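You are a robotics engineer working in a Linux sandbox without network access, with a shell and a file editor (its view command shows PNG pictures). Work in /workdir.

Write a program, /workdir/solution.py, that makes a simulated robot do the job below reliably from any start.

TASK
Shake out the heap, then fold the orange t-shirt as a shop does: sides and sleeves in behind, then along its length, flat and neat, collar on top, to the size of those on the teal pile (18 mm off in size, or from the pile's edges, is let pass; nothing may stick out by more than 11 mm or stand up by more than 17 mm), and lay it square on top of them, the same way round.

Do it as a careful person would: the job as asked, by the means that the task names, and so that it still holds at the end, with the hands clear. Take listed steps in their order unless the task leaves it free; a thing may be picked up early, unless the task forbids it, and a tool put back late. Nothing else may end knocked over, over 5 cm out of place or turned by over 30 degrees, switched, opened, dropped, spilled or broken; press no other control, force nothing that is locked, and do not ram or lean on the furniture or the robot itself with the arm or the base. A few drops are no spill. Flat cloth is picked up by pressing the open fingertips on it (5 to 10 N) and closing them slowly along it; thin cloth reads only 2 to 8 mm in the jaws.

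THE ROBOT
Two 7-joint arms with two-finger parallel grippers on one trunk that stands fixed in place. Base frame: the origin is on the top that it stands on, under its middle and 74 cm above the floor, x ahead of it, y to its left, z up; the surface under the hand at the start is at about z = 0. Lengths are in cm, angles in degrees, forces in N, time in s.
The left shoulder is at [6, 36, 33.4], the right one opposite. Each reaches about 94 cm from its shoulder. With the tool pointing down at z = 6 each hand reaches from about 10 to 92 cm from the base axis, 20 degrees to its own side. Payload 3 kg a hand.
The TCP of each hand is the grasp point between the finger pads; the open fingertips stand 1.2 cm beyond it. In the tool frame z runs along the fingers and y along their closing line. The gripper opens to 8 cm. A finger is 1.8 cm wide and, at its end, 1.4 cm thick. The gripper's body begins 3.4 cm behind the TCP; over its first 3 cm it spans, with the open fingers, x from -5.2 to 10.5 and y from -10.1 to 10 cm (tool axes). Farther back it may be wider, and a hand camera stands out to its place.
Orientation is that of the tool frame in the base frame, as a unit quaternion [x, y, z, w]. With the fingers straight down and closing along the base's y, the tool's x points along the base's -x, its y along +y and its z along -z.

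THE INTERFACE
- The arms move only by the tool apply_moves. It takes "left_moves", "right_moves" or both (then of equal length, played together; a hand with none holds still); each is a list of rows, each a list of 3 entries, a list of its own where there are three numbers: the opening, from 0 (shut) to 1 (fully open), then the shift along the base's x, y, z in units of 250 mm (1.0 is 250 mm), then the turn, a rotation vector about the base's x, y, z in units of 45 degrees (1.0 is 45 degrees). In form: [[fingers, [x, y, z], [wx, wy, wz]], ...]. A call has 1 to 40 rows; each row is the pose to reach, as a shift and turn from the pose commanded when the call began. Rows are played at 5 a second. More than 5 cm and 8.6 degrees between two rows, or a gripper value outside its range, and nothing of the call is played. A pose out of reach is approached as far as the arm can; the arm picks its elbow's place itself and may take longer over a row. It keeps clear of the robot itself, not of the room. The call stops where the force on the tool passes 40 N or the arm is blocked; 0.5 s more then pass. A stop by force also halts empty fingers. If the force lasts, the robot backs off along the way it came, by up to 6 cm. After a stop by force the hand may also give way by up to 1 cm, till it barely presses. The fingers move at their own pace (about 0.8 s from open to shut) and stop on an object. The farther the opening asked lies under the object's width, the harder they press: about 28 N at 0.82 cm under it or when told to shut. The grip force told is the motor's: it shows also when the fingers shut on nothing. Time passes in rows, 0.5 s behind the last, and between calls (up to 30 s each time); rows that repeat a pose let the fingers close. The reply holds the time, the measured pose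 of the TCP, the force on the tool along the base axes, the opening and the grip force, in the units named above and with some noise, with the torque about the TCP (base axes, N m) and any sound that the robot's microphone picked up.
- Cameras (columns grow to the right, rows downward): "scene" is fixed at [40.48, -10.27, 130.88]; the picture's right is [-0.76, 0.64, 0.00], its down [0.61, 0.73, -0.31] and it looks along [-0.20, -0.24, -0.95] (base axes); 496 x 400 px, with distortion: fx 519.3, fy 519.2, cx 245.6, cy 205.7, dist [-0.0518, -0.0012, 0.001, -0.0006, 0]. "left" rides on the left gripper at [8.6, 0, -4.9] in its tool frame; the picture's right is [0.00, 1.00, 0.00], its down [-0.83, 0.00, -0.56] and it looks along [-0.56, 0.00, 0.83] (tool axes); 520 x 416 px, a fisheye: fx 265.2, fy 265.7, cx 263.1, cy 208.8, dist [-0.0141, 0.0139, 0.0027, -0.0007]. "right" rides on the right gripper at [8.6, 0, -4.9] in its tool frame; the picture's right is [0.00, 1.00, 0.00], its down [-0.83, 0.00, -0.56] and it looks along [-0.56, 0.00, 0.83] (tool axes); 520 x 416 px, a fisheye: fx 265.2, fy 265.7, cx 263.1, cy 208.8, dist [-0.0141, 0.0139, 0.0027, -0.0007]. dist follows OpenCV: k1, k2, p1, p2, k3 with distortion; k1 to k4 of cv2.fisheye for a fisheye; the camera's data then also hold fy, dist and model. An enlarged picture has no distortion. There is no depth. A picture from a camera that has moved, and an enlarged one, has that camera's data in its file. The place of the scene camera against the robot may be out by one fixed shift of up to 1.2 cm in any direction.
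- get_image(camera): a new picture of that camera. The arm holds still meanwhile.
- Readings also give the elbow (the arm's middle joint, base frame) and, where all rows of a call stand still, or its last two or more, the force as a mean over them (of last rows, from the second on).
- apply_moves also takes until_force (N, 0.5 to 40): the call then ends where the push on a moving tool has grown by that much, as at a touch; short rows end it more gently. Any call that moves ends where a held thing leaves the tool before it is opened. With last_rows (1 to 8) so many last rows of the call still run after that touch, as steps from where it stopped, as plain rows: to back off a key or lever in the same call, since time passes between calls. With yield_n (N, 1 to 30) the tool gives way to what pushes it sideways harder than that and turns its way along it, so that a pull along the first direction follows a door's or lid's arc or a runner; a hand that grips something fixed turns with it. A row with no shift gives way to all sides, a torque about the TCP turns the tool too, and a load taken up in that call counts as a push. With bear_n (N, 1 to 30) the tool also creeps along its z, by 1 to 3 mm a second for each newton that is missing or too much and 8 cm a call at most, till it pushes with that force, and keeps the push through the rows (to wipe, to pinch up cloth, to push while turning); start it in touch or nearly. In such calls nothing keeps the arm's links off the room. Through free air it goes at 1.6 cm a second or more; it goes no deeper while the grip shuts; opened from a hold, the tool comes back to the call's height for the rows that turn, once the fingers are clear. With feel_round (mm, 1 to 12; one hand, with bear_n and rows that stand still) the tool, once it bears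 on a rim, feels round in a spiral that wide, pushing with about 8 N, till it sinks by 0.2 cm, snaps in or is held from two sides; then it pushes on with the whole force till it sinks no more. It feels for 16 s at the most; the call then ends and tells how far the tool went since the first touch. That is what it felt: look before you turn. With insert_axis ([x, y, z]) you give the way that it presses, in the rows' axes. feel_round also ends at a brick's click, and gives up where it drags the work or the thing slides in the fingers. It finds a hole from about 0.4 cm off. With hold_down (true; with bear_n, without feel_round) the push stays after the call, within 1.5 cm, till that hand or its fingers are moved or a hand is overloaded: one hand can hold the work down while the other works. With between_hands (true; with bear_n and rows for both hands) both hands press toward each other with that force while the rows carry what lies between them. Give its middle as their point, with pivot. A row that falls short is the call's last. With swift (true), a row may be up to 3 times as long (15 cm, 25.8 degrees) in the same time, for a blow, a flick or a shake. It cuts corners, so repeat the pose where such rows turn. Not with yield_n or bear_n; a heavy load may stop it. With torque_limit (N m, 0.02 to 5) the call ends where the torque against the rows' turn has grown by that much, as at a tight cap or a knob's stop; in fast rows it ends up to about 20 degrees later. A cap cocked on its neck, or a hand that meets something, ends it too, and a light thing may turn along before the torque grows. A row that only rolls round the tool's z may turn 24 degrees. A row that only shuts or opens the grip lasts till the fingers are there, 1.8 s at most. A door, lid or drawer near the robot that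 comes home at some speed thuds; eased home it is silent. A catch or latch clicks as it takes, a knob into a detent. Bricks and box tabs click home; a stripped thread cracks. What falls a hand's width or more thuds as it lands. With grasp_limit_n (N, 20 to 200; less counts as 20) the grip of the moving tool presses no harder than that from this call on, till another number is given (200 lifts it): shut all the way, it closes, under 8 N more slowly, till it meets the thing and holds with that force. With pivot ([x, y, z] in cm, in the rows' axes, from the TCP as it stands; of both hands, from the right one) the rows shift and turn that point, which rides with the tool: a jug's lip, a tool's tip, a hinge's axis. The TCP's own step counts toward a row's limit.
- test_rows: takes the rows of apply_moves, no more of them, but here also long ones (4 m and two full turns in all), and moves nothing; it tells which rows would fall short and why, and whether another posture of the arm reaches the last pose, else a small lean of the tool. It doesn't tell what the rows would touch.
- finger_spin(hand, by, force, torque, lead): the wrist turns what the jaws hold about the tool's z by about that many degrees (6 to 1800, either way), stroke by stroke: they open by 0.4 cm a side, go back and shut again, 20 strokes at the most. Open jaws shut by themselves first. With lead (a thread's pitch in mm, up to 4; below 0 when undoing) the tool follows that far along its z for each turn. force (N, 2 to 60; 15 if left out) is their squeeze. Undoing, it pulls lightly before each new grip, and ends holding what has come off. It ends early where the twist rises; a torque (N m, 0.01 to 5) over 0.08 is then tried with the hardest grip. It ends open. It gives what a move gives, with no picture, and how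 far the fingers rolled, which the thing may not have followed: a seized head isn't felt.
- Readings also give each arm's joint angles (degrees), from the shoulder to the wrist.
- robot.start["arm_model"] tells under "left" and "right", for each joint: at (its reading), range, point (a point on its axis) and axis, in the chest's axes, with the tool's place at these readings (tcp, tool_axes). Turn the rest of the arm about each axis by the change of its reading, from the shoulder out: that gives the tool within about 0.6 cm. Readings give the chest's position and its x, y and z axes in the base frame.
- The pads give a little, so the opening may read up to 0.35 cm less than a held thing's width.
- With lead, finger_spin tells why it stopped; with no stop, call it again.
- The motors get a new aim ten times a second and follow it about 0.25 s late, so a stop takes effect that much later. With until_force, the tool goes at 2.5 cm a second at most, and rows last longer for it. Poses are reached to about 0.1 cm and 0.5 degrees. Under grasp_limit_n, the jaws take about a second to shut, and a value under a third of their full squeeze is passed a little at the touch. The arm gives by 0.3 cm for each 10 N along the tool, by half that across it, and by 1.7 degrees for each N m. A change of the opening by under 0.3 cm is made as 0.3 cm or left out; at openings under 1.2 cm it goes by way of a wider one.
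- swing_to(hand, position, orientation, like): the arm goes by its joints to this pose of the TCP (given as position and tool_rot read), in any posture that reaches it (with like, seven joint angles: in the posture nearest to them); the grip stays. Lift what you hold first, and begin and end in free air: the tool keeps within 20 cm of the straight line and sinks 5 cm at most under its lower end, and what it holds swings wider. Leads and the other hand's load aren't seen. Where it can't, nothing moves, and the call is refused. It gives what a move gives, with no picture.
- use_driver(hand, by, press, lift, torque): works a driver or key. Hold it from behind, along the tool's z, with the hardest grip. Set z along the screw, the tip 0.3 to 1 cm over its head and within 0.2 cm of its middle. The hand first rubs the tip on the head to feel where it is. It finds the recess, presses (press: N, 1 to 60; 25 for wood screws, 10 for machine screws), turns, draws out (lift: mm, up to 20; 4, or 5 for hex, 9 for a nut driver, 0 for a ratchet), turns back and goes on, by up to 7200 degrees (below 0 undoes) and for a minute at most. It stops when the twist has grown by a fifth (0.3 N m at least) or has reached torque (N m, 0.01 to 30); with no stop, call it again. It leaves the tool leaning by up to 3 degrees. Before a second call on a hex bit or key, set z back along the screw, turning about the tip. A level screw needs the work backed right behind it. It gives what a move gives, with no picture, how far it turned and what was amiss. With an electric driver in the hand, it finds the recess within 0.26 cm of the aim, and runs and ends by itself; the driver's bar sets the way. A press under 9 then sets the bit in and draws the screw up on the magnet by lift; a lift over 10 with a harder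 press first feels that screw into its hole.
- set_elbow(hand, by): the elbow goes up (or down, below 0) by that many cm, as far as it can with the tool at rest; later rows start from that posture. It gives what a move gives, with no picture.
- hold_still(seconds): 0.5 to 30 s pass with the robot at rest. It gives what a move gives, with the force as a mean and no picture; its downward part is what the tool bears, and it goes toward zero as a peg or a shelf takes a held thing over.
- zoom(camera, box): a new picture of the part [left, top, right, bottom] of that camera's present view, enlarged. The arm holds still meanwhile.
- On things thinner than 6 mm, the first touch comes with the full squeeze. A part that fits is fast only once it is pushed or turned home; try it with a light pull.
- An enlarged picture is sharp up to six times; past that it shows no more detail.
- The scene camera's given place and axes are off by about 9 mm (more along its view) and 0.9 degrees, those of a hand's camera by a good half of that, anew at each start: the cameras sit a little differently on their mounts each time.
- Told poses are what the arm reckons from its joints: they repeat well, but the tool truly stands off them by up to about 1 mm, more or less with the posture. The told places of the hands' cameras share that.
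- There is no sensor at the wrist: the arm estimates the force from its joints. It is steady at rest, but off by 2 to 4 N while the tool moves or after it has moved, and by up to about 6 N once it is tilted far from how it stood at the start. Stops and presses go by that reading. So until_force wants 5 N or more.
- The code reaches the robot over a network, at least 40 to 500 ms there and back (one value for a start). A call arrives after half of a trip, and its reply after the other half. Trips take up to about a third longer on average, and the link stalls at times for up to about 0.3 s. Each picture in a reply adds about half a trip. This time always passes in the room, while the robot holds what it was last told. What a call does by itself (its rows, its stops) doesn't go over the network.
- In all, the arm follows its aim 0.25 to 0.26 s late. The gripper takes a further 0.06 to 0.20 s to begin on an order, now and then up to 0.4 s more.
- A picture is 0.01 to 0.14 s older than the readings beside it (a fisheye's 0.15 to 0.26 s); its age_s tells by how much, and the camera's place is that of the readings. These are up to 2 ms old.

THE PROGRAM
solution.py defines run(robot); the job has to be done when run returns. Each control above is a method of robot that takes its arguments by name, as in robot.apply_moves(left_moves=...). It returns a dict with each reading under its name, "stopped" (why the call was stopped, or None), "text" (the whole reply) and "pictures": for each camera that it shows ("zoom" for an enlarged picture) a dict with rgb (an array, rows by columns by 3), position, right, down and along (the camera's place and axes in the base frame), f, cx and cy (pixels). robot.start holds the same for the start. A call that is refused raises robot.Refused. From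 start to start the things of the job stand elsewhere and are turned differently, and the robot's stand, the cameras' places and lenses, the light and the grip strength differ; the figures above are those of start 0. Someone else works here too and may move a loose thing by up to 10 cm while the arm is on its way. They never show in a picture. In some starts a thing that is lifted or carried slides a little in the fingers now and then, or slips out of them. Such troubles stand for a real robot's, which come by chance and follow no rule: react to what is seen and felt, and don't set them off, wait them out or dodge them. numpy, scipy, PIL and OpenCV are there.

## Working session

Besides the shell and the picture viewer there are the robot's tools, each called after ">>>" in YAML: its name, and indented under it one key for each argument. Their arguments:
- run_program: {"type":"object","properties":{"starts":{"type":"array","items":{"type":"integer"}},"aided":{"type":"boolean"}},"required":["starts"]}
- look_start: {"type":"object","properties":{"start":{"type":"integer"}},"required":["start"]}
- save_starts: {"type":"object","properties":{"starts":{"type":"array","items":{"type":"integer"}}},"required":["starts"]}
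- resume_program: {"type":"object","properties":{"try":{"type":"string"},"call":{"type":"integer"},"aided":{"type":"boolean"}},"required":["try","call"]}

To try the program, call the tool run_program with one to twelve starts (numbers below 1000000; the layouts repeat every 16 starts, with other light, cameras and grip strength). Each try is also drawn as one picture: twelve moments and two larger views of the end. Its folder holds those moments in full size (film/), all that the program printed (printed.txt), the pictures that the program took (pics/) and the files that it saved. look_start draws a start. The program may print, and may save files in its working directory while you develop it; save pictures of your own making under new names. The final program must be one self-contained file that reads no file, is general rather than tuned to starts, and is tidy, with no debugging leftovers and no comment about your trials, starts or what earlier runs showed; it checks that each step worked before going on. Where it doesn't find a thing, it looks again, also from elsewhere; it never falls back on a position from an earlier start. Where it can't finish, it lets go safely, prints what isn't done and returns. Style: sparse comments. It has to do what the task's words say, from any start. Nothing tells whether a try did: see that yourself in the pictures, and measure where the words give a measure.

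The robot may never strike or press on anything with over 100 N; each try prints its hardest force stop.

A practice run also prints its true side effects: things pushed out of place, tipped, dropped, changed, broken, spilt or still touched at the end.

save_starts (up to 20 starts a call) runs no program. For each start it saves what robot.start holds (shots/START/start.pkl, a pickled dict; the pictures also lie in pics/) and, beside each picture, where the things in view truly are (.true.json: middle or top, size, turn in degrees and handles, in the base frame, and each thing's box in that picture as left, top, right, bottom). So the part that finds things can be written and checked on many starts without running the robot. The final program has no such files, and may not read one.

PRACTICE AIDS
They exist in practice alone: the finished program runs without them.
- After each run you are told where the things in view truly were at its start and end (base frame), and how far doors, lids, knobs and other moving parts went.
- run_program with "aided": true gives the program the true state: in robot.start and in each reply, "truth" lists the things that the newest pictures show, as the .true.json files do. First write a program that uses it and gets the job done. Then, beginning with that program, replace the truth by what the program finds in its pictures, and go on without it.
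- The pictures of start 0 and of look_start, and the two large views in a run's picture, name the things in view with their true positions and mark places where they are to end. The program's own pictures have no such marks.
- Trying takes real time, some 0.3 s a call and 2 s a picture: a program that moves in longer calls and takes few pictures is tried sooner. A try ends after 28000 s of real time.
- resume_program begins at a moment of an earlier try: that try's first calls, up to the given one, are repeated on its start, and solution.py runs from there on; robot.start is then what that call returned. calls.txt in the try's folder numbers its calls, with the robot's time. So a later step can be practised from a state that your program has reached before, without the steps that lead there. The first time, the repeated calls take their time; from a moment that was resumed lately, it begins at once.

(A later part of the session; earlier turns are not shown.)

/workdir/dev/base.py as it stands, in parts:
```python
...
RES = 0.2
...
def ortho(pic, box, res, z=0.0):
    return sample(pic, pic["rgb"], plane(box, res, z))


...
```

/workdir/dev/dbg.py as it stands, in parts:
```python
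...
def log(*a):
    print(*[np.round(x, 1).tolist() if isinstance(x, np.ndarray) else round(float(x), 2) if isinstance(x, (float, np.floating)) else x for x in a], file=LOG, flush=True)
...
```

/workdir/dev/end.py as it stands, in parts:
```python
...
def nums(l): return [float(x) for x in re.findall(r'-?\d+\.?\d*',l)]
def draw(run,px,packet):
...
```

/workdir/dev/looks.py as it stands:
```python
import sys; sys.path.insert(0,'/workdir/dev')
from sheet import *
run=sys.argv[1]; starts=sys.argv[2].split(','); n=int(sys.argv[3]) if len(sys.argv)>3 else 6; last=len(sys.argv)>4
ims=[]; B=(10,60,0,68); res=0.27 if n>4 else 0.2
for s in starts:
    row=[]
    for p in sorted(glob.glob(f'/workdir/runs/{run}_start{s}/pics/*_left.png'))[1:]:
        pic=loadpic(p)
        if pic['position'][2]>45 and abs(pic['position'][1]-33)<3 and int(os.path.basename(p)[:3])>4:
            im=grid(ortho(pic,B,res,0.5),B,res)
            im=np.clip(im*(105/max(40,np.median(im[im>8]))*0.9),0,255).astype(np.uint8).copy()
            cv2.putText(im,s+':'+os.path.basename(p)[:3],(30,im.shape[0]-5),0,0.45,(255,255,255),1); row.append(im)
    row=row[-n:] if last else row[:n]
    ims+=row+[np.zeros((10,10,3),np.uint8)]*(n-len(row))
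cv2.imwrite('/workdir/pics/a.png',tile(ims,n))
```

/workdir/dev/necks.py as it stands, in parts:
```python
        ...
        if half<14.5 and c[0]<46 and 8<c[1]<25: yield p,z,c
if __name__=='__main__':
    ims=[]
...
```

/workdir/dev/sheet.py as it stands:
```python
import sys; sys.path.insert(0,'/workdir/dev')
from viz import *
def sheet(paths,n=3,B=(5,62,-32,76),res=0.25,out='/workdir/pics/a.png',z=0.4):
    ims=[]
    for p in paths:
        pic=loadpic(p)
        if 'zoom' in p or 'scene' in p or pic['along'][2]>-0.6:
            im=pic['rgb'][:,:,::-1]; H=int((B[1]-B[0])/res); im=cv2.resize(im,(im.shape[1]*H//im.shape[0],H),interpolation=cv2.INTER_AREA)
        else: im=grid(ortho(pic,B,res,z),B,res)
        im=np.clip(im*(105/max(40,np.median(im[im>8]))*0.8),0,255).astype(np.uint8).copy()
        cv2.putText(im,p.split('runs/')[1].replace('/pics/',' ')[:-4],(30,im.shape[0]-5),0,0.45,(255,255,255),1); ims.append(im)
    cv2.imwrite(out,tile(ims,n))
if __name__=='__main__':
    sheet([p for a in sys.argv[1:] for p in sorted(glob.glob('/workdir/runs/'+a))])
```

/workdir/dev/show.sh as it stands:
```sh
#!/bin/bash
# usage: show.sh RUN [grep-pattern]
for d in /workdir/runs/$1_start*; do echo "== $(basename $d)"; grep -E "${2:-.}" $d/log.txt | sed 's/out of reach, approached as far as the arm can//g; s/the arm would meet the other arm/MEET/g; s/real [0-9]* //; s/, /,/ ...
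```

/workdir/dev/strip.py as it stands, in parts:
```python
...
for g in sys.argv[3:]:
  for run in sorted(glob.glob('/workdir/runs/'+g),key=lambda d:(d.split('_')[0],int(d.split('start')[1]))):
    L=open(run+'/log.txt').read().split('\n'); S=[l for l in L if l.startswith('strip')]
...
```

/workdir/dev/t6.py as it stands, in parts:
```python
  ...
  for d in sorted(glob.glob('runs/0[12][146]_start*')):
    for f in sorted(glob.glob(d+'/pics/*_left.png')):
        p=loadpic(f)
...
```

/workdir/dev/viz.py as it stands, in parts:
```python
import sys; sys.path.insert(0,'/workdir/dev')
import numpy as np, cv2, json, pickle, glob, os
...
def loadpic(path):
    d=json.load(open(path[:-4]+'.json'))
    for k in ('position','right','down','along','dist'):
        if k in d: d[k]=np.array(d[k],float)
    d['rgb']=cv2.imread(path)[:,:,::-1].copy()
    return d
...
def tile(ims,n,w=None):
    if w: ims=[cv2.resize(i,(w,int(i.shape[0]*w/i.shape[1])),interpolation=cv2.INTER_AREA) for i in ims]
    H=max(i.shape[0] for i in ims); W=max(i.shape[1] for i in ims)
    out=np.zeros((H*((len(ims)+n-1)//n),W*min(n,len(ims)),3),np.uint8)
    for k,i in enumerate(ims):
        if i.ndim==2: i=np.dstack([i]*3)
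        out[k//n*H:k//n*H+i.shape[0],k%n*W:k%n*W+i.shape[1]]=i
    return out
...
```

View /workdir/pics/a.png

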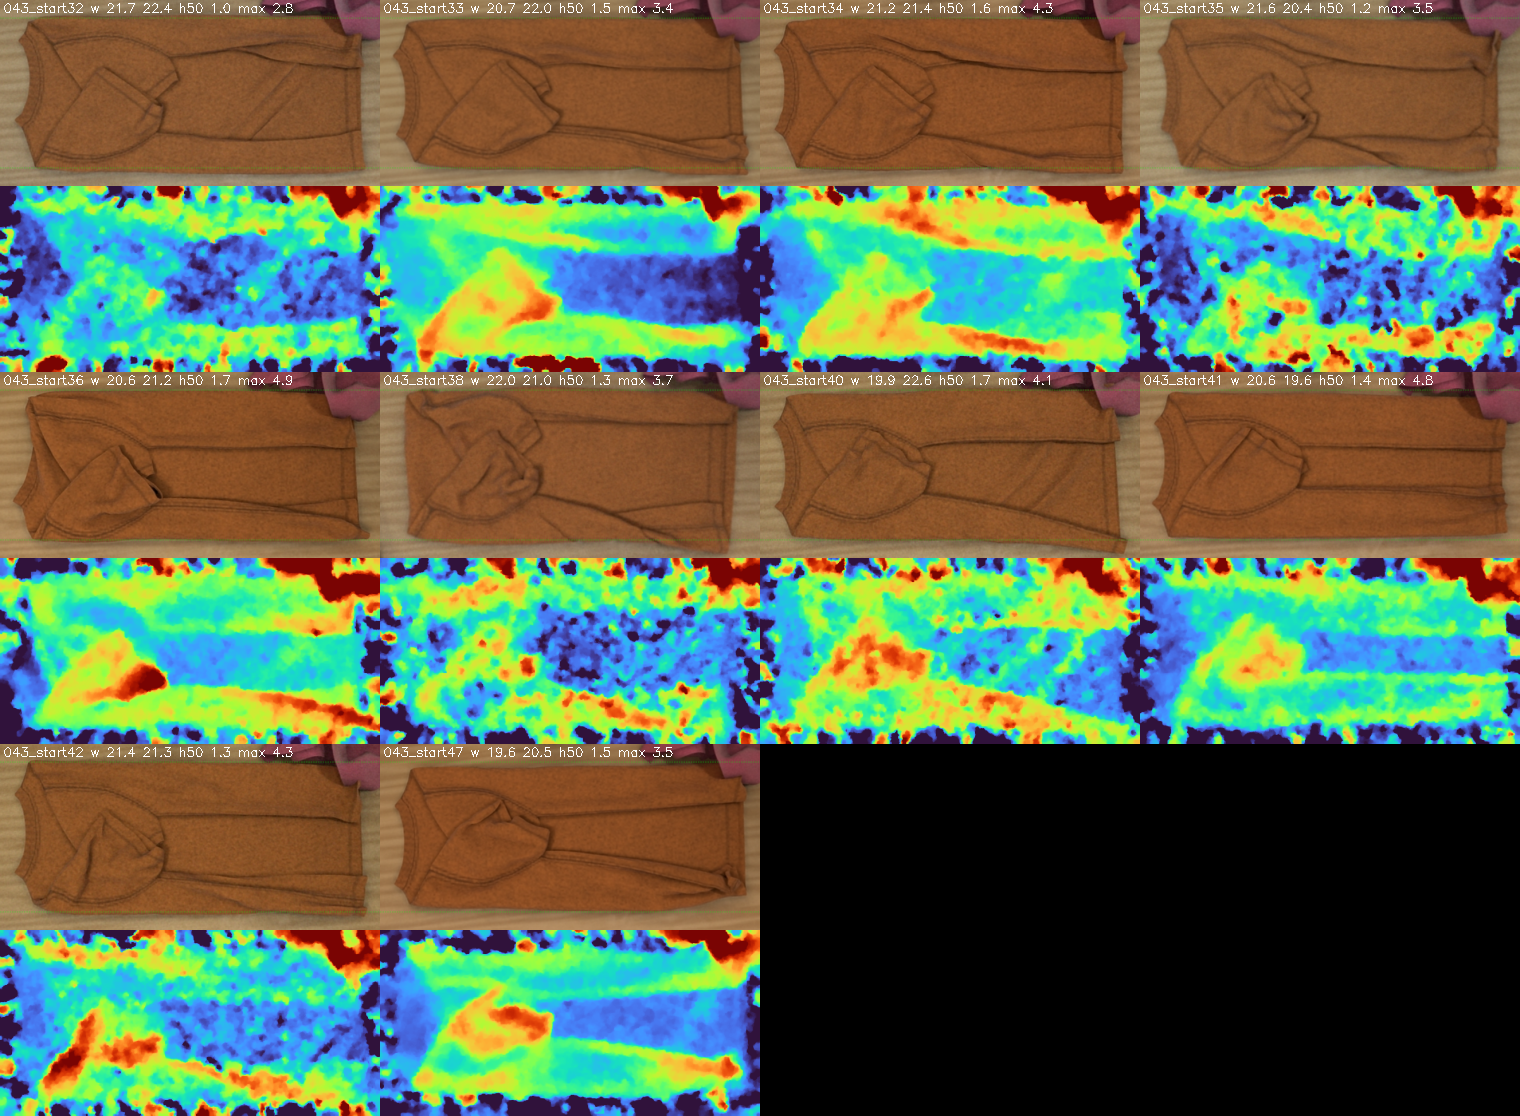

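```bash
cd /workdir; for s in 32 33 34 35 36 37 38 39 40 41 42 47; do echo == $s; awk '/MOVE flip/{p=1} /half folded|setback/{if(p)exit} p' runs/043_start$s/log.txt | grep -E 'corner|^edge|^pinch|lifted|taut|span' | sed 's/real [0-9]* //; s/, /,/g' | cut -c1-130; done; python dev/looks.py 043 36,38,37,39,47 6
```

```text
== 32
corner [45.3,61.5] [-16.6,46.5]
edge sim 132.9 L [40.5,59.0,1.5] 0.34 [-0.6,-0.1,2.8] R [39.3,19.8,12.4] 3.99 [1.7,0.2,1.0] 
pinch 0.50 7 sim 137.0 L [40.4,59.0,1.5] 0.34 [-0.4,0.1,2.1] R [39.3,19.9,1.5] 0.38 [1.5,-0.5,6.5] 
lifted sim 138.4 L [40.4,59.0,6.5] 0.34 [-0.5,2.2,-2.3] R [39.3,19.7,6.2] 0.34 [1.7,0.0,-0.3] 
span 37.35
taut 45.35 [0.1,0.3,1.5,5.3]
== 33
corner [46.4,59.5] [-15.6,47.9]
edge sim 129.3 L [41.6,56.3,1.5] 0.35 [0.8,2.8,4.9] R [39.3,16.6,12.3] 4.0 [0.8,0.4,0.3] 
pinch 0.50 7 sim 133.7 L [41.6,56.3,1.5] 0.35 [0.6,2.9,4.4] R [39.4,16.7,1.5] 0.38 [-0.4,0.2,7.8] 
lifted sim 136.0 L [41.5,56.4,6.5] 0.35 [-0.5,1.0,1.9] R [39.3,16.6,6.0] 0.38 [1.0,-0.7,-0.2] 
span 38.01
taut 44.01 [0.1,0.4,2.7]
== 34
corner [47.8,59.1] [-16.0,47.5]
edge sim 137.5 L [42.8,56.6,1.5] 0.36 [-0.6,-2.1,-0.3] R [39.2,16.7,12.5] 4.0 [0.4,-0.6,-0.2] 
pinch 0.50 7 sim 146.3 L [42.8,56.6,1.5] 0.36 [-0.6,-2.2,-0.4] R [39.2,16.9,1.6] 0.43 [-0.9,-1.0,6.9] 
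lifted sim 148.0 L [42.7,56.6,6.5] 0.36 [0.4,0.0,-2.0] R [39.2,16.8,6.2] 0.43 [-2.7,-0.6,1.0] 
span 38.13
taut 44.13 [0.2,0.3,2.1]
== 35
corner [41.5,60.4] [-15.2,46.1]
edge sim 114.6 L [36.8,58.5,1.6] 0.33 [1.2,-0.6,1.4] R [39.9,19.2,12.4] 4.03 [-0.8,0.3,0.8] 
pinch 0.50 7 sim 118.8 L [36.8,58.5,1.6] 0.33 [1.1,-0.5,1.3] R [40.0,19.3,1.5] 0.33 [1.4,1.3,6.2] 
lifted sim 120.0 L [36.9,58.5,6.5] 0.33 [-1.6,-0.2,-1.2] R [39.9,19.1,6.0] 0.33 [-0.1,0.0,-0.3] 
span 37.57
taut 45.57 [0.0,0.1,0.7,3.0]
== 36
corner [43.9,63.7] [-14.8,47.5]
edge sim 139.1 L [39.4,60.2,1.5] 0.32 [-1.3,-0.6,2.1] R [41.5,22.0,12.4] 4.0 [-1.7,0.5,0.4] 
edge sim 146.5 L [39.3,60.4,1.5] 0.38 [-2.4,1.2,0.3] R [41.5,22.0,12.3] 4.0 [-1.8,0.7,0.4] 
pinch 0.50 7 sim 155.0 L [39.3,60.4,1.5] 0.38 [-2.5,1.3,0.2] R [41.6,22.1,1.5] 0.24 [0.0,-0.8,7.1] 
lifted sim 156.3 L [39.3,60.3,6.4] 0.36 [-1.2,0.0,-2.5] R [41.5,22.0,6.2] 0.22 [-1.2,0.2,0.3] 
span 36.58
taut 44.58 [0.0,0.1,1.0,1.6]
== 37
corner [44.9,59.9] [-15.5,47.8]
edge sim 130.4 L [39.9,56.9,1.5] 0.3 [2.0,-0.3,0.2] R [38.0,17.7,12.4] 3.95 [-3.1,1.5,1.3] 
edge sim 136.5 L [40.0,56.9,1.4] 0.3 [0.3,1.9,0.3] R [38.0,17.7,12.4] 3.95 [-3.1,1.6,1.0] 
edge sim 142.7 L [40.0,56.9,1.5] 0.3 [-0.1,0.7,0.2] R [38.0,17.7,12.4] 3.95 [-3.5,1.6,1.4] 
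== 38
corner [45.6,62.5] [-15.6,47.3]
edge sim 119.5 L [40.9,59.7,1.5] 0.27 [0.8,1.0,-0.1] R [41.2,21.2,12.4] 4.02 [-0.7,-0.9,-0.3] 
edge sim 125.2 L [40.9,59.7,1.5] 0.23 [0.3,1.2,0.1] R [41.2,21.2,12.4] 4.02 [-1.0,-0.8,0.1] 
edge sim 135.3 L [40.9,59.7,1.5] 0.35 [0.4,0.4,-0.7] R [41.2,21.2,12.4] 4.02 [-0.6,-0.9,-0.1] 
pinch 0.50 7 sim 139.9 L [40.9,59.7,1.5] 0.35 [0.6,0.4,-1.0] R [41.3,21.3,1.4] 0.27 [0.9,0.5,6.4] 
lifted sim 141.1 L [40.8,59.7,6.4] 0.31 [-0.1,0.8,-1.0] R [41.2,21.2,6.0] 0.23 [0.2,0.2,0.2] 
span 36.7
taut 44.7 [0.3,0.4,1.3,3.5]
== 39
corner [47.5,58.6] [-15.7,47.6]
edge sim 129.5 L [42.6,56.6,1.5] 0.32 [-0.1,0.6,2.4] R [39.0,15.6,12.4] 4.0 [-2.4,1.7,-3.5] 
edge sim 135.9 L [42.6,56.5,1.4] 0.32 [0.1,1.2,1.1] R [39.0,15.6,12.4] 4.0 [-2.8,2.0,-3.1] 
edge sim 143.1 L [42.6,56.6,1.5] 0.32 [0.3,0.4,0.9] R [39.0,15.6,12.4] 4.0 [-2.0,1.5,-2.9] 
== 40
corner [44.3,61.4] [-15.7,47.8]
edge sim 121.5 L [39.4,58.5,1.4] 0.36 [-0.3,2.0,2.4] R [38.4,17.7,12.4] 3.99 [-1.5,-0.8,1.1] 
pinch 0.50 7 sim 130.6 L [39.4,58.5,1.5] 0.36 [-0.2,1.6,1.2] R [38.4,17.9,1.6] 0.43 [-0.8,-1.8,6.9] 
lifted sim 131.8 L [39.4,58.5,6.4] 0.36 [-0.8,1.6,1.4] R [38.2,17.8,6.2] 0.43 [-0.9,-0.2,-1.9] 
span 38.94
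taut 42.94 [0.2,1.7]
== 41
corner [46.1,59.6] [-16.0,47.8]
edge sim 135.1 L [41.2,57.2,1.5] 0.36 [-0.6,0.3,1.3] R [38.4,16.0,12.4] 3.96 [-0.6,-0.9,-0.7] 
pinch 0.50 7 sim 144.3 L [41.2,57.2,1.5] 0.36 [-0.5,0.4,0.9] R [38.4,16.2,1.4] 0.36 [-1.5,1.6,6.7] 
lifted sim 145.8 L [41.1,57.2,6.5] 0.36 [-1.2,0.6,-0.9] R [38.4,16.1,6.0] 0.36 [-0.6,0.8,0.3] 
span 39.27
taut 45.27 [0.2,0.8,2.7]
== 42
corner [43.3,61.2] [-15.5,47.8]
edge sim 121.2 L [38.6,58.0,1.5] 0.34 [-0.7,0.2,2.1] R [39.6,17.8,12.4] 3.95 [2.0,-1.7,-1.5] 
pinch 0.50 7 sim 129.5 L [38.6,58.0,1.5] 0.34 [-0.8,0.1,2.1] R [39.7,17.8,1.5] 0.0 [-0.4,-1.7,6.9] 
pinch 0.65 7 sim 139.7 L [38.6,58.0,1.5] 0.34 [-0.6,0.1,2.1] R [39.6,17.9,1.5] 0.53 [0.6,-1.1,5.9] 
lifted sim 141.0 L [38.6,58.0,6.5] 0.34 [-0.8,0.0,0.5] R [39.6,17.8,6.2] 0.49 [-0.4,-0.8,-0.8] 
span 38.49
taut 44.49 [0.1,1.0,4.0]
== 47
corner [44.5,60.7] [-15.3,48.1]
edge sim 127.5 L [39.8,57.5,1.5] 0.3 [-0.3,0.1,3.1] R [39.4,17.5,12.4] 3.99 [0.1,0.9,0.3] 
edge sim 133.9 L [39.7,57.5,1.5] 0.37 [0.3,1.1,1.1] R [39.4,17.5,12.4] 3.99 [-0.1,1.3,0.2] 
pinch 0.50 7 sim 141.9 L [39.7,57.6,1.5] 0.36 [0.5,1.1,1.0] R [39.4,17.6,1.5] 0.45 [0.0,1.8,6.1] 
lifted sim 143.9 L [39.8,57.5,6.5] 0.36 [0.2,0.6,-0.8] R [39.3,17.5,6.1] 0.43 [1.4,0.0,0.3] 
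span 38.31
taut 44.31 [0.2,0.3,2.1]
```

View /workdir/pics/a.png

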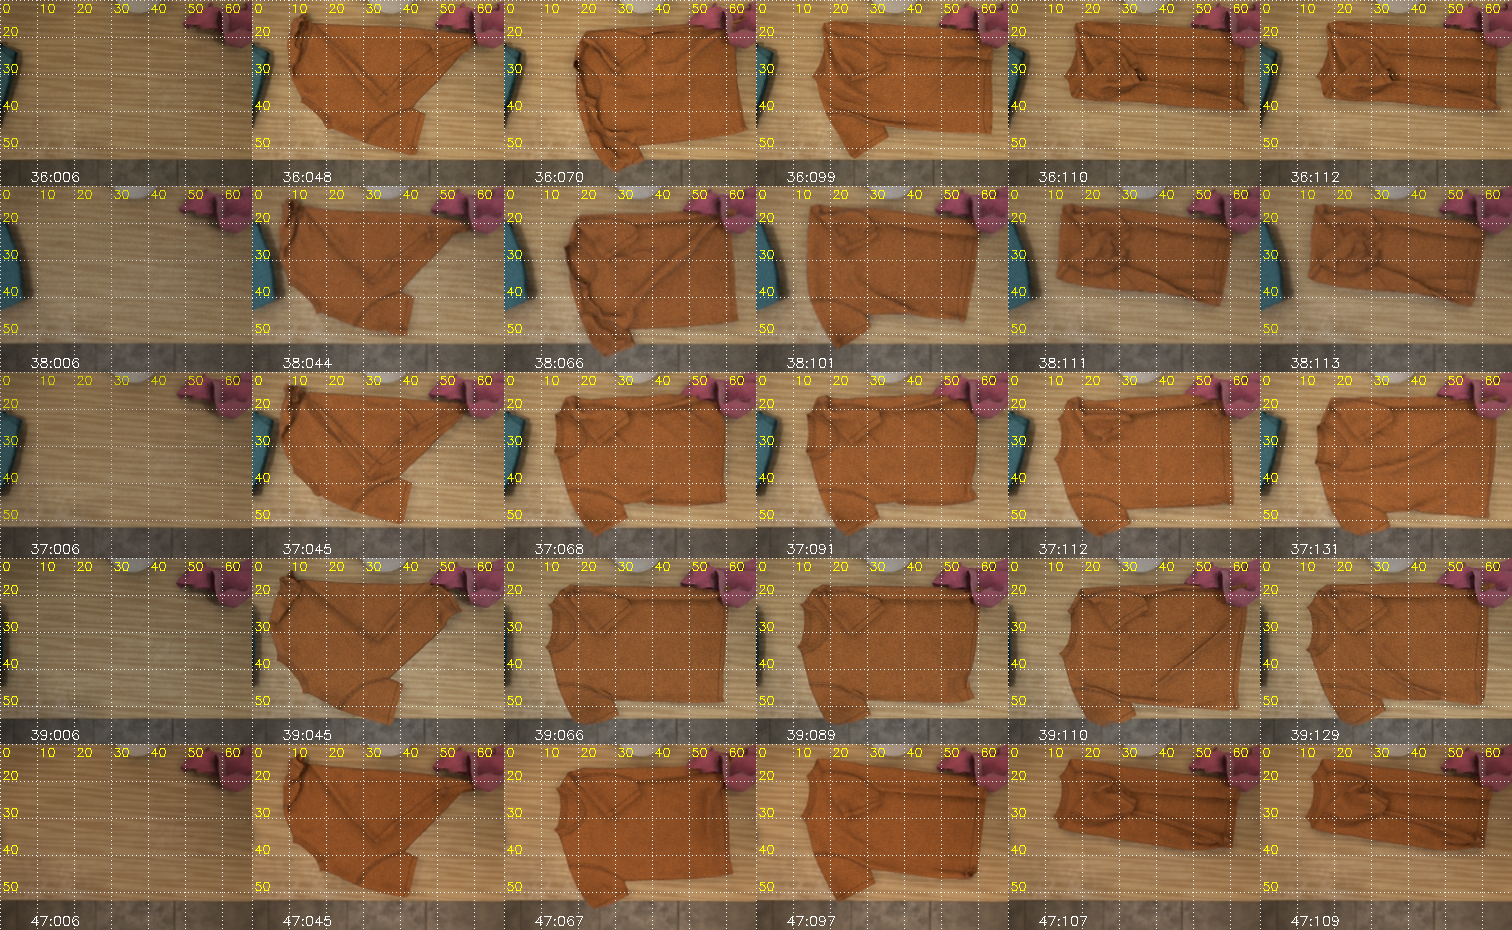

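```bash
cd /workdir; for d in runs/043_start* runs/036_start*; do echo -n "$(basename $d): "; awk '/MOVE lay_open/{p=1} /^FACE/{if(p){print; exit}} p' $d/log.txt | grep -E '^lifted|far half|FACE' | sed -E 's/real [0-9]* sim [0-9.]* //; s/, /,/g; s/\] ([0-9.]+) \[[^]]*\]/] \1/g' | tr '\n' ' ' | cut -c1-200; echo; done; grep -h 'two hands' runs/043_start3[268]/log.txt | sed 's/np.float64//g; s/array//g' | cut -c1-200
```

```text
043_start32: lifted L [26.3,58.9,6.7] 0.42 R [50.1,28.8,6.0] 0.38  far half [28.9,38.7,91.1,1.0,-0.0] miss 0.03 FACE 1.0 true True 

043_start33: lifted L [18.8,55.9,6.6] 0.27 R [46.6,26.0,6.1] 0.35  far half [29.8,36.2,87.1,1.0,0.0] miss 0.02 FACE 1.0 true True 

043_start34: lifted L [19.1,56.5,6.3] 0.18 R [46.6,26.4,6.2] 0.4  far half [30.3,36.4,86.9,1.0,-0.0] miss 0.02 FACE 1.0 true True 

043_start35: lifted L [20.5,54.0,6.8] 0.33 R [47.0,26.9,5.8] 0.43  far half [28.3,37.2,94.4,1.0,-0.0] miss 0.02 FACE 1.0 true True 

043_start36: lifted L [20.2,58.8,6.4] 0.32 R [45.6,29.5,6.3] 0.32  far half [30.5,39.9,92.1,1.0,0.0] miss 0.06 FACE 0.79 true True 

043_start37: lifted L [19.7,58.0,6.4] 0.19 R [45.4,27.2,6.2] 0.34  far half [28.4,36.7,87.8,1.0,-0.0] miss 0.03 FACE 1.0 true True 

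043_start38: lifted L [20.3,56.7,6.7] 0.23 R [45.4,27.8,5.9] 0.27  far half [30.7,39.0,91.2,1.0,-0.0] miss 0.03 FACE 0.97 true True 

043_start39: lifted L [22.4,54.8,6.6] 0.35 R [48.0,24.6,5.8] 0.38  far half [30.0,35.9,85.3,1.0,0.0] miss 0.01 FACE 1.0 true True 

043_start40: lifted L [20.0,55.7,6.4] 0.4 R [46.0,26.2,6.1] 0.46  far half [28.1,37.5,88.5,1.0,0.0] miss 0.02 FACE 1.0 true True 

043_start41: lifted L [19.7,58.2,6.3] 0.24 R [45.5,28.1,6.0] 0.32  far half [28.9,36.3,86.6,1.0,0.0] miss 0.01 FACE 1.0 true True 

043_start42: lifted L [20.1,55.7,6.6] 0.3 R [46.8,26.6,6.2] 0.34  far half [28.7,36.8,91.2,1.0,0.0] miss 0.02 FACE 1.0 true True 

043_start47: lifted L [20.0,58.3,6.3] 0.22 R [46.0,27.7,6.1] 0.39  far half [29.1,36.5,89.4,1.0,0.0] miss 0.02 FACE 1.0 true True 

036_start0: lifted L [21.8,58.3,6.3] 0.53 R [46.7,26.6,6.0] 0.34  far half [27.6,37.5,94.9,1.0,0.0] miss 0.02 FACE 1.0 true True 

036_start1: 
036_start10: lifted L [20.0,56.8,6.2] 0.38 R [47.6,26.4,6.2] 0.34  far half [28.7,39.2,90.0,1.0,-0.0] miss 0.02 FACE 1.0 true True 

036_start12: lifted L [20.1,58.0,6.3] 0.29 R [44.8,28.6,5.9] 0.4  far half [28.7,35.4,89.6,1.0,0.0] miss 0.03 FACE 1.0 true True 

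036_start13: lifted L [21.1,59.6,6.4] 0.29 R [47.1,31.3,6.2] 0.36  far half [28.5,35.6,88.8,1.0,0.0] miss 0.02 FACE 1.0 true True 

036_start15: lifted L [19.6,58.6,6.7] 0.38 R [44.6,28.5,6.2] 0.46  far half [29.0,35.6,93.3,1.0,0.0] miss 0.03 FACE 1.0 true True 

036_start3: lifted L [22.0,58.3,6.5] 0.32 R [42.2,27.0,6.1] 0.27  far half [31.2,38.6,102.5,1.0,0.0] miss 0.04 FACE 1.0 true True 

036_start4: lifted L [20.7,58.7,6.5] 0.31 R [47.0,27.0,6.6] 0.37  far half [30.9,37.3,89.9,1.0,0.0] miss 0.02 FACE 1.0 true True 

036_start5: lifted L [19.3,55.3,7.0] 0.22 R [45.8,26.6,6.0] 0.41  far half [27.0,38.5,94.9,1.0,-0.0] miss 0.07 FACE 0.99 true True 

036_start6: lifted L [21.0,58.6,6.6] 0.41 R [47.1,31.5,6.1] 0.36  far half [30.7,36.4,85.0,1.0,0.0] miss 0.01 FACE 1.0 true True 

036_start8: lifted L [20.2,58.6,6.6] 0.16 R [45.1,31.9,6.1] 0.31  far half [31.4,35.7,86.8,1.0,-0.0] miss 0.06 FACE 1.0 true True 

036_start9: lifted L [22.6,63.1,6.4] 0.49 R [48.4,32.1,6.1] 0.33  far half [29.5,37.0,89.4,1.0,0.0] miss 0.01 FACE 1.0 true True 

two hands [-14.0, 5.8] [-16.0, 46.8] (([50. , 28.8]), ((41.47455617261616), (-6.0))) (([26.2, 59. ]), ((-68.52544382738813), (-16.0)))
two hands [-14.0, 5.8] [-16.0, 46.8] (([45.6, 29.6]), ((44.37512476499728), (0.0))) (([20. , 59.2]), ((104.37512476500015), (24.0)))
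two hands [-14.0, 5.8] [-16.0, 46.8] (([45.4, 27.8]), ((45.393891147031525), (0.0))) (([20.6, 56.8]), ((25.13092577079248), (26.0)))
```

```bash
cd /workdir; cat > dev/stage.py <<'E'
"""stage.py NCOLS RES MOVE RUNGLOB: the look that follows each such move."""
import sys,re; sys.path.insert(0,'/workdir/dev')
from viz import *
def looks(run):
    P=[]
    for p in sorted(glob.glob(run+'/pics/*_left.png'))[1:]:
        d=json.load(open(p[:-4]+'.json'))
        if d['position'][2]>45 and abs(d['position'][1]-33)<3 and int(os.path.basename(p)[:3])>4: P.append(p)
    return P
def after(run):
    M=[l.split()[1] for l in open(run+'/log.txt') if l.startswith('MOVE')]
    return list(zip(M,looks(run)[1:]))
def runs(g): return sorted(glob.glob('/workdir/runs/'+g),key=lambda d:(d.split('_')[0],int(d.split('start')[1])))
if __name__=='__main__':
    ims=[]; B=(11,57,6,68); res=float(sys.argv[2])
    for g in sys.argv[4:]:
      for run in runs(g):
        for m,p in after(run):
            if m!=sys.argv[3]: continue
            im=ortho(loadpic(p),B,res,0.5); im=np.clip(im*(105/max(40,np.median(im[im>8]))*0.9),0,255).astype(np.uint8); im=np.ascontiguousarray(im[...,::-1])
            cv2.putText(im,run.split('/')[-1].replace('_start',':')+' '+os.path.basename(p)[:3],(3,im.shape[0]-5),0,0.45,(255,255,255),1); ims.append(im)
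    cv2.imwrite('/workdir/pics/a.png',tile(ims,int(sys.argv[1])))
E
python dev/stage.py 4 0.16 flip '043_*'
```

```text
(no output)
```

View /workdir/pics/a.png

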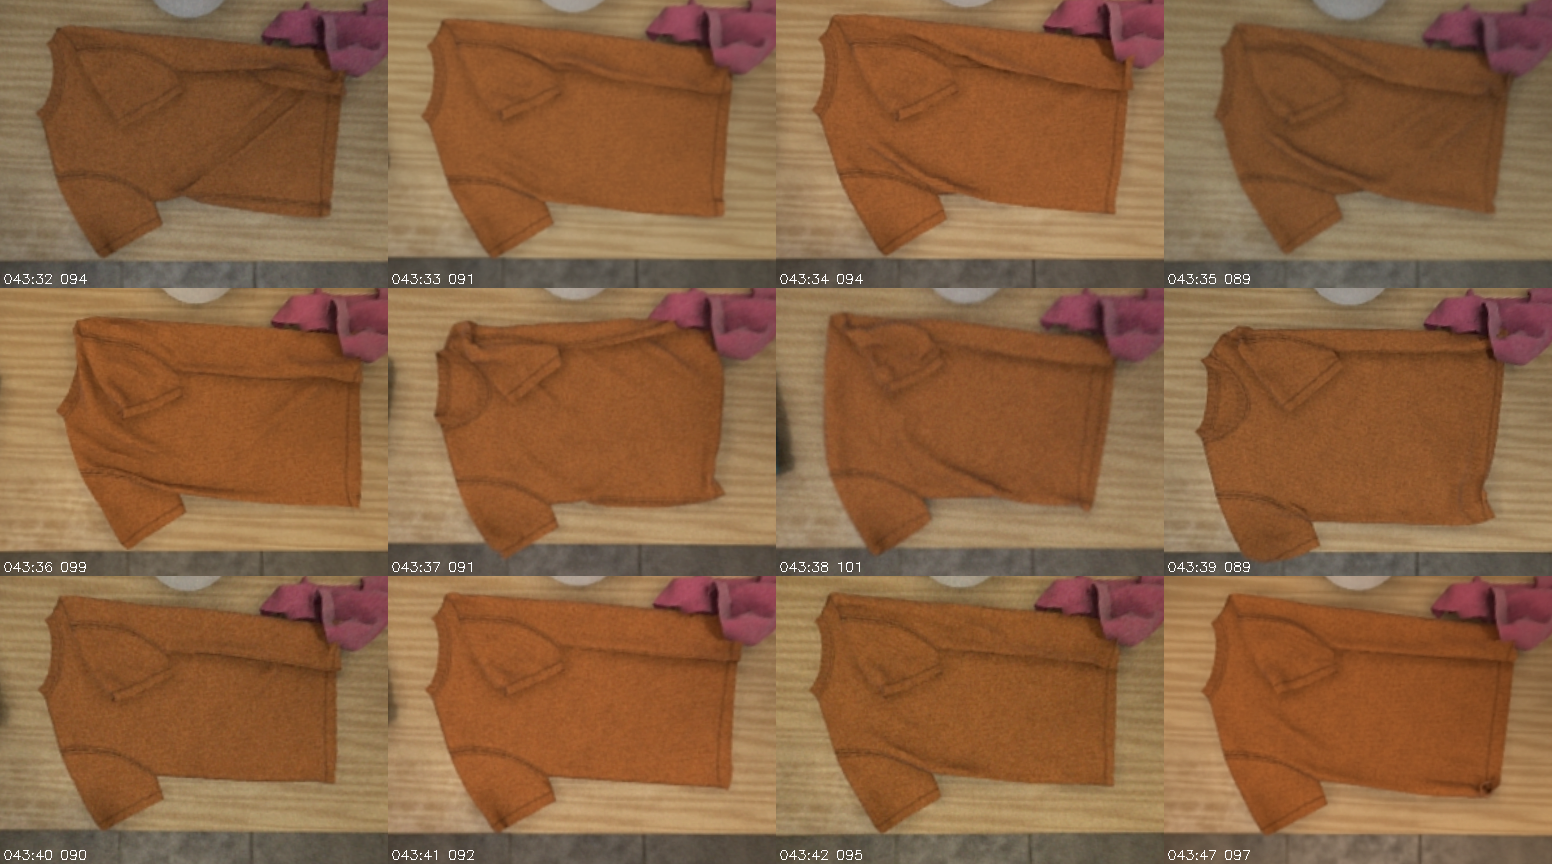

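```bash
cd /workdir; python - <<'E'
import sys; sys.path.insert(0,'/workdir/dev')
from end import *
from stage import runs
ims=[draw(d,250,True) for d in runs('043_*') if 'bundle' in open(d+'/log.txt').read()]
cv2.imwrite('/workdir/pics/a.png',tile(ims,3))
E
dev/show.sh 043 '^held|^hem|^shoulders' 200 | sed 's/array//g; s/[()]//g' | cut -c1-170
```

```text
043_start32 len 24.9 (-12.4..12.5) wid 23.0 (-11.5..11.5) h50 3.0 h90 4.2 h99.5 4.6 top  pile (23.1, 20.6)
043_start33 len 24.9 (-12.8..12.1) wid 23.2 (-11.2..11.9) h50 2.3 h90 3.7 h99.5 4.5 top  pile (23.1, 20.6)
043_start34 len 25.2 (-13.1..12.1) wid 22.7 (-11.4..11.3) h50 3.1 h90 3.8 h99.5 4.1 top  pile (23.1, 20.6)
043_start35 len 24.4 (-12.2..12.2) wid 22.2 (-10.9..11.3) h50 3.1 h90 3.9 h99.5 4.8 top  pile (23.1, 20.6)
043_start36 len 26.8 (-14.6..12.1) wid 22.1 (-11.2..11.0) h50 2.9 h90 3.9 h99.5 4.4 top  pile (23.1, 20.6)
043_start38 len 24.1 (-11.6..12.4) wid 23.7 (-11.8..11.9) h50 2.8 h90 4.0 h99.5 5.0 top  pile (23.1, 20.6)
043_start40 len 25.2 (-13.0..12.2) wid 23.6 (-12.0..11.6) h50 2.7 h90 3.4 h99.5 3.9 top  pile (23.1, 20.6)
043_start41 len 25.6 (-13.4..12.2) wid 21.7 (-10.7..11.0) h50 3.2 h90 4.0 h99.5 4.5 top  pile (23.1, 20.6)
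043_start42 len 23.9 (-11.8..12.1) wid 22.5 (-11.2..11.3) h50 3.4 h90 4.1 h99.5 5.0 top  pile (23.1, 20.6)
043_start47 len 25.3 (-13.1..12.2) wid 20.9 (-10.4..10.5) h50 3.4 h90 4.1 h99.5 4.4 top  pile (23.1, 20.6)
== 043_start32
shoulders {'right': [17.27870048,13.85647024],'left': [33.78118158,13.33704298]} 8.23 8.23 {'left': 3.5,'right': 3.5}
held {'left': [-8.23122048, 4.57761447],'right': [8.23122048,3.31677174]}
hem [[46.6,28.8],[24.9,26.4]] [23.6,23.5] [np.float6496.9,np.float6496.0] 21.82
hem [[46.9,28.2],[24.9,26.2]] [24.1,23.4] [np.float6496.2,np.float6494.2] 22.09
== 043_start33
shoulders {'right': [16.44691087,14.4450717 ],'left': [31.9364589 ,13.33152122]} 7.75 7.75 {'left': 3.5,'right': 3.5}
held {'left': [-7.75293656, 4.74893735],'right': [7.75293656,3.89220447]}
hem [[47.8,31.2],[24.9,28.8]] [26.6,25.6] [np.float6494.5,np.float6497.3] 23.05
hem [[48.1,30.4],[24.9,28.9]] [28.2,26.3] [np.float6491.1,np.float6494.5] 23.24
== 043_start34
shoulders {'right': [15.99784011,14.64371164],'left': [31.96822775,13.93823809]} 7.98 7.98 {'left': 3.5,'right': 3.5}
held {'left': [-7.97655443, 4.95222113],'right': [7.97655443,3.92787146]}
hem [[49.5,29.7],[27.5,27.3]] [23.8,24.7] [np.float6496.2,np.float6494.9] 22.13
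hem [[49.4,29.1],[27.4,26.9]] [23.6,24.2] [np.float6497.6,np.float6494.0] 22.1
== 043_start35
shoulders {'right': [16.43210178,16.64729171],'left': [32.66728859,15.9399321 ]} 8.2 8.0 {'left': 3.5,'right': 3.5}
held {'left': [-8.19643879, 5.44768491],'right': [7.99643879,4.07934126]}
hem [[49.2,26.6],[28.1,25.0]] [22.3,23.5] [np.float6493.9,np.float6492.1] 21.18
hem [[49.4,26.0],[27.9,24.8]] [23.2,23.3] [np.float6494.4,np.float6491.9] 21.45
== 043_start36
shoulders {'right': [17.52182573,16.99106651],'left': [32.87559348,15.76512469]} 7.7 7.7 {'left': 3.5,'right': 3.5}
held {'left': [-7.70115513, 4.0112102 ],'right': [7.70115513,4.1109909 ]}
hem [[47.8,26.5],[27.2,25.3]] [25.1,22.2] [np.float6495.7,np.float6493.3] 20.58
hem [[47.9,26.4],[27.3,25.0]] [24.2,21.9] [np.float6496.0,np.float6491.9] 20.63
== 043_start37
== 043_start38
shoulders {'right': [16.49882774,14.54294918],'left': [33.22631789,12.99699003]} 8.4 8.4 {'left': 3.5,'right': 3.5}
held {'left': [-8.39740808, 3.96605362],'right': [8.39740808,3.60127138]}
hem [[48.1,29.9],[25.5,27.6]] [24.2,25.5] [np.float6495.7,np.float6495.9] 22.74
hem [[48.1,30.1],[25.3,27.2]] [23.0,24.5] [np.float6497.2,np.float6495.8] 22.97
== 043_start39
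== 043_start40
shoulders {'right': [16.00684763,14.25001111],'left': [30.54480249,12.73069818]} 7.31 7.31 {'left': 3.5,'right': 3.5}
held {'left': [-7.30673117, 4.02691754],'right': [7.30673117,3.69956194]}
hem [[50.7,30.3],[27.1,29.9]] [30.7,28.0] [np.float6490.0,np.float6495.8] 23.59
hem [[50.7,29.6],[27.4,28.5]] [28.8,25.8] [np.float6490.1,np.float6495.2] 23.37
== 043_start41
shoulders {'right': [16.53012174,14.64070381],'left': [31.87359288,13.35897441]} 7.7 7.7 {'left': 3.5,'right': 3.5}
held {'left': [-7.69842038, 4.15725535],'right': [7.69842038,4.11001376]}
hem [[46.6,30.2],[27.6,29.0]] [27.4,26.8] [np.float6495.7,np.float6491.3] 19.08
hem [[46.9,29.9],[27.1,28.6]] [26.9,26.7] [np.float6494.6,np.float6492.7] 19.88
== 043_start42
shoulders {'right': [16.62498939,14.03371304],'left': [32.85628863,13.75898015]} 8.1 8.1 {'left': 3.5,'right': 3.5}
held {'left': [-8.09535198, 5.00067439],'right': [8.09535198,3.82098875]}
hem [[48.8,28.1],[27.8,26.5]] [24.4,24.2] [np.float6497.5,np.float6490.7] 21.05
hem [[48.9,27.5],[27.8,25.9]] [24.1,23.2] [np.float6498.2,np.float6490.4] 21.17
== 043_start47
shoulders {'right': [16.19082253,15.02978366],'left': [30.27879921,11.93182634]} 7.19 7.19 {'left': 3.5,'right': 3.5}
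held {'left': [-7.1920018 , 3.37462202],'right': [7.1920018 ,4.45576347]}
hem [[44.8,27.7],[25.5,24.3]] [18.8,20.4] [np.float64103.6,np.float6497.2] 19.62
hem [[44.9,27.6],[25.7,24.2]] [18.8,20.0] [np.float64103.4,np.float6496.5] 19.5
```

View /workdir/pics/a.png

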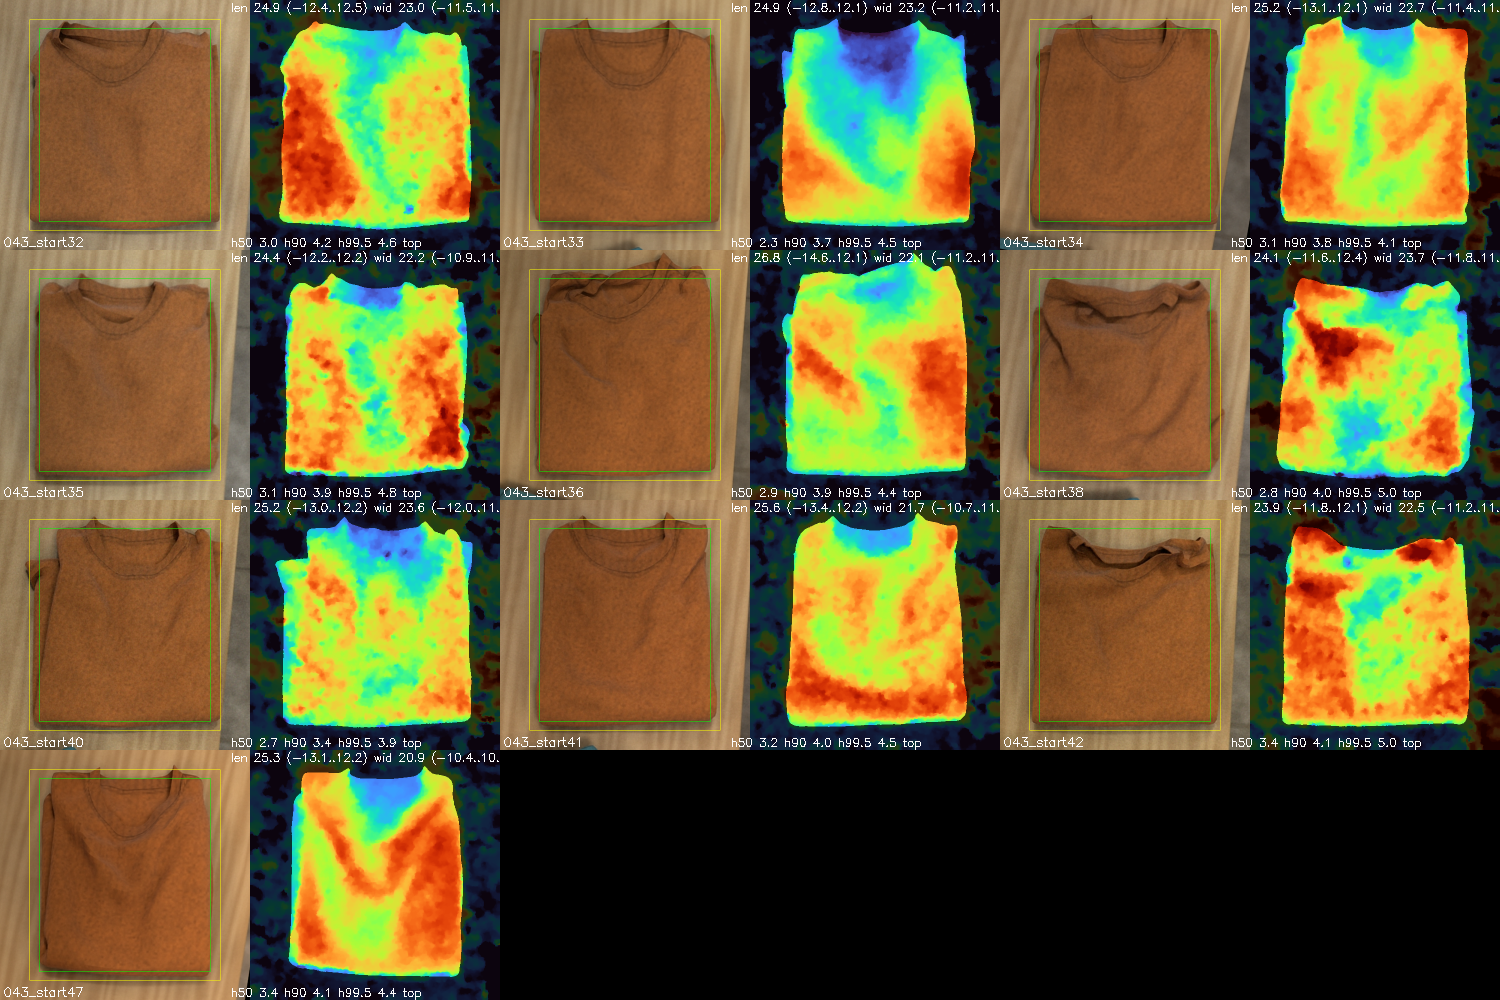

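```bash
cd /workdir; python - <<'E'
import sys; sys.path.insert(0,'/workdir/dev')
from end import *
from stage import runs
T=[(32.2,-9.6,72),(32.4,-6.4,115),(28.8,-6.2,95),(33.7,-15.7,91),(31.5,-8.3,75),(32,-5.3,78),(32.5,-4.2,107),(33.7,-8.3,92),(29.1,-6.9,117),(28.0,-5.7,112),(29.6,-9.2,78),(30.3,-5.4,116),(31,-14.9,82),(32.9,-14.5,70),(35.1,-14.7,91),(32.2,-14.9,121)]
for r in runs('043_*'):
    L=[l for l in open(r+'/log.txt') if l.startswith('pile [')]
    if not L: continue
    v=nums(L[-1]); t=T[int(r.split('start')[1])%16]; a=np.radians(t[2]-90); d=np.array(v[:2])-t[:2]
    print(r[-7:],'along %.2f across %.2f yaw %.1f'%(d@[np.cos(a),np.sin(a)],d@[-np.sin(a),np.cos(a)],v[4]-t[2]),v[2:4],v[5:])
E
for s in 34 42 41; do ls runs/043_start$s/pics/*.png | tail -9 | xargs -n1 basename | tr '\n' ' '; echo; done; sed -n '/^bundle/,$p' runs/043_start34/log.txt | grep -v truth | sed 's/real [0-9]* //; s/, /,/g' | cut -c1-150
```

```text
start32 along 0.29 across 0.09 yaw -1.6 [20.7, 23.1] [3.4, 10.0]
start33 along -0.39 across -0.37 yaw -0.2 [23.1, 20.7] [9.0, 2.6]
start34 along -0.27 across 0.33 yaw 0.6 [23.1, 20.6] [10.0, 3.2]
start35 along 0.20 across 0.20 yaw -1.0 [23.0, 20.2] [7.9, 2.8]
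start36 along -0.13 across 0.48 yaw -0.8 [20.6, 23.1] [2.9, 10.0]
start38 along 0.15 across 0.48 yaw -0.3 [22.9, 20.5] [9.5, 3.0]
start40 along -0.49 across 0.36 yaw -0.4 [23.2, 20.7] [9.6, 4.0]
start41 along 0.02 across 0.32 yaw -0.2 [23.1, 20.6] [9.4, 3.2]
start42 along 0.14 across -0.17 yaw -0.4 [20.7, 23.1] [3.3, 10.0]
start47 along 0.31 across 0.51 yaw 2.7 [22.9, 20.6] [5.5, 2.9]
154_left.png 160_right.png 166_left.png 167_right.png 170_left.png 176_left.png 177_zoom.png 179_left.png 180_zoom.png 
152_left.png 159_right.png 166_left.png 167_right.png 169_left.png 176_left.png 177_zoom.png 179_left.png 180_zoom.png 
145_left.png 152_right.png 158_left.png 159_right.png 161_left.png 168_left.png 169_zoom.png 171_left.png 172_zoom.png 
bundle 22.51 21.53 24.68 100.1 [40.9,8.5]
side left 0.3 -0.02 17
down sim 279.3 L [47.6,26.3,1.9] 4.0 [0.1,-1.8,0.9] R [34.0,-4.0,27.9] 4.03 [0.0,0.4,0.1] 
edge sim 281.7 L [46.6,26.1,2.1] 0.47 [0.9,-2.6,1.5] R [34.0,-4.0,27.9] 4.03 [0.0,0.4,0.2] 
up sim 283.1 L [46.5,26.0,4.0] 0.47 [-0.7,-1.7,-1.8] R [34.0,-4.0,27.9] 4.03 [0.0,0.4,0.2] 
side left -0.08 0.01 17
down sim 289.8 L [47.3,26.2,1.9] 4.61 [0.1,-0.4,1.7] R [34.0,-4.0,27.9] 4.03 [0.3,0.3,-0.2] 
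edge sim 292.1 L [45.9,26.0,2.1] 0.76 [1.6,-1.1,1.7] R [34.0,-4.0,27.9] 4.03 [0.2,0.2,-0.2] 
up sim 293.5 L [45.8,26.0,4.0] 0.72 [0.2,-0.1,-0.9] R [34.0,-4.0,27.9] 4.03 [0.2,0.3,-0.2] 
side right -0.23 -0.03 17
down sim 300.9 L [45.5,25.9,5.3] 0.72 [-0.3,0.2,-1.7] R [29.0,23.0,2.0] 4.03 [-0.8,1.8,4.4] 
edge sim 303.4 L [45.5,25.9,5.3] 0.72 [-0.4,0.4,-1.7] R [30.1,23.2,2.0] 0.76 [-1.0,-0.8,5.0] 
up sim 304.8 L [45.5,25.9,5.3] 0.72 [-0.3,0.5,-1.7] R [30.1,23.2,3.8] 0.76 [-1.5,0.5,-0.8] 
over sim 312.0 L [39.7,3.7,26.0] 0.72 [2.3,-0.9,-1.0] R [41.4,-12.6,26.0] 0.72 [-3.1,0.8,0.0] 
    joints [5.8,-15.7,32.2,150.0,73.1,40.6,-14.4] [100.4,-45.0,-70.7,146.2,-34.6,54.9,-129.2]
stacked sim 317.6 L [24.5,2.2,7.0] 0.72 [0.5,-2.0,2.5] R [26.2,-13.9,6.8] 0.68 [-1.1,-1.7,1.5] 
    joints [17.2,13.0,38.1,154.4,123.3,25.4,-65.3] [128.9,-28.0,-105.6,166.0,-45.9,23.9,-117.1]
```

```bash
cd /workdir; python dev/stage.py 4 0.16 lay_open '043_*'
```

```text
(no output)
```

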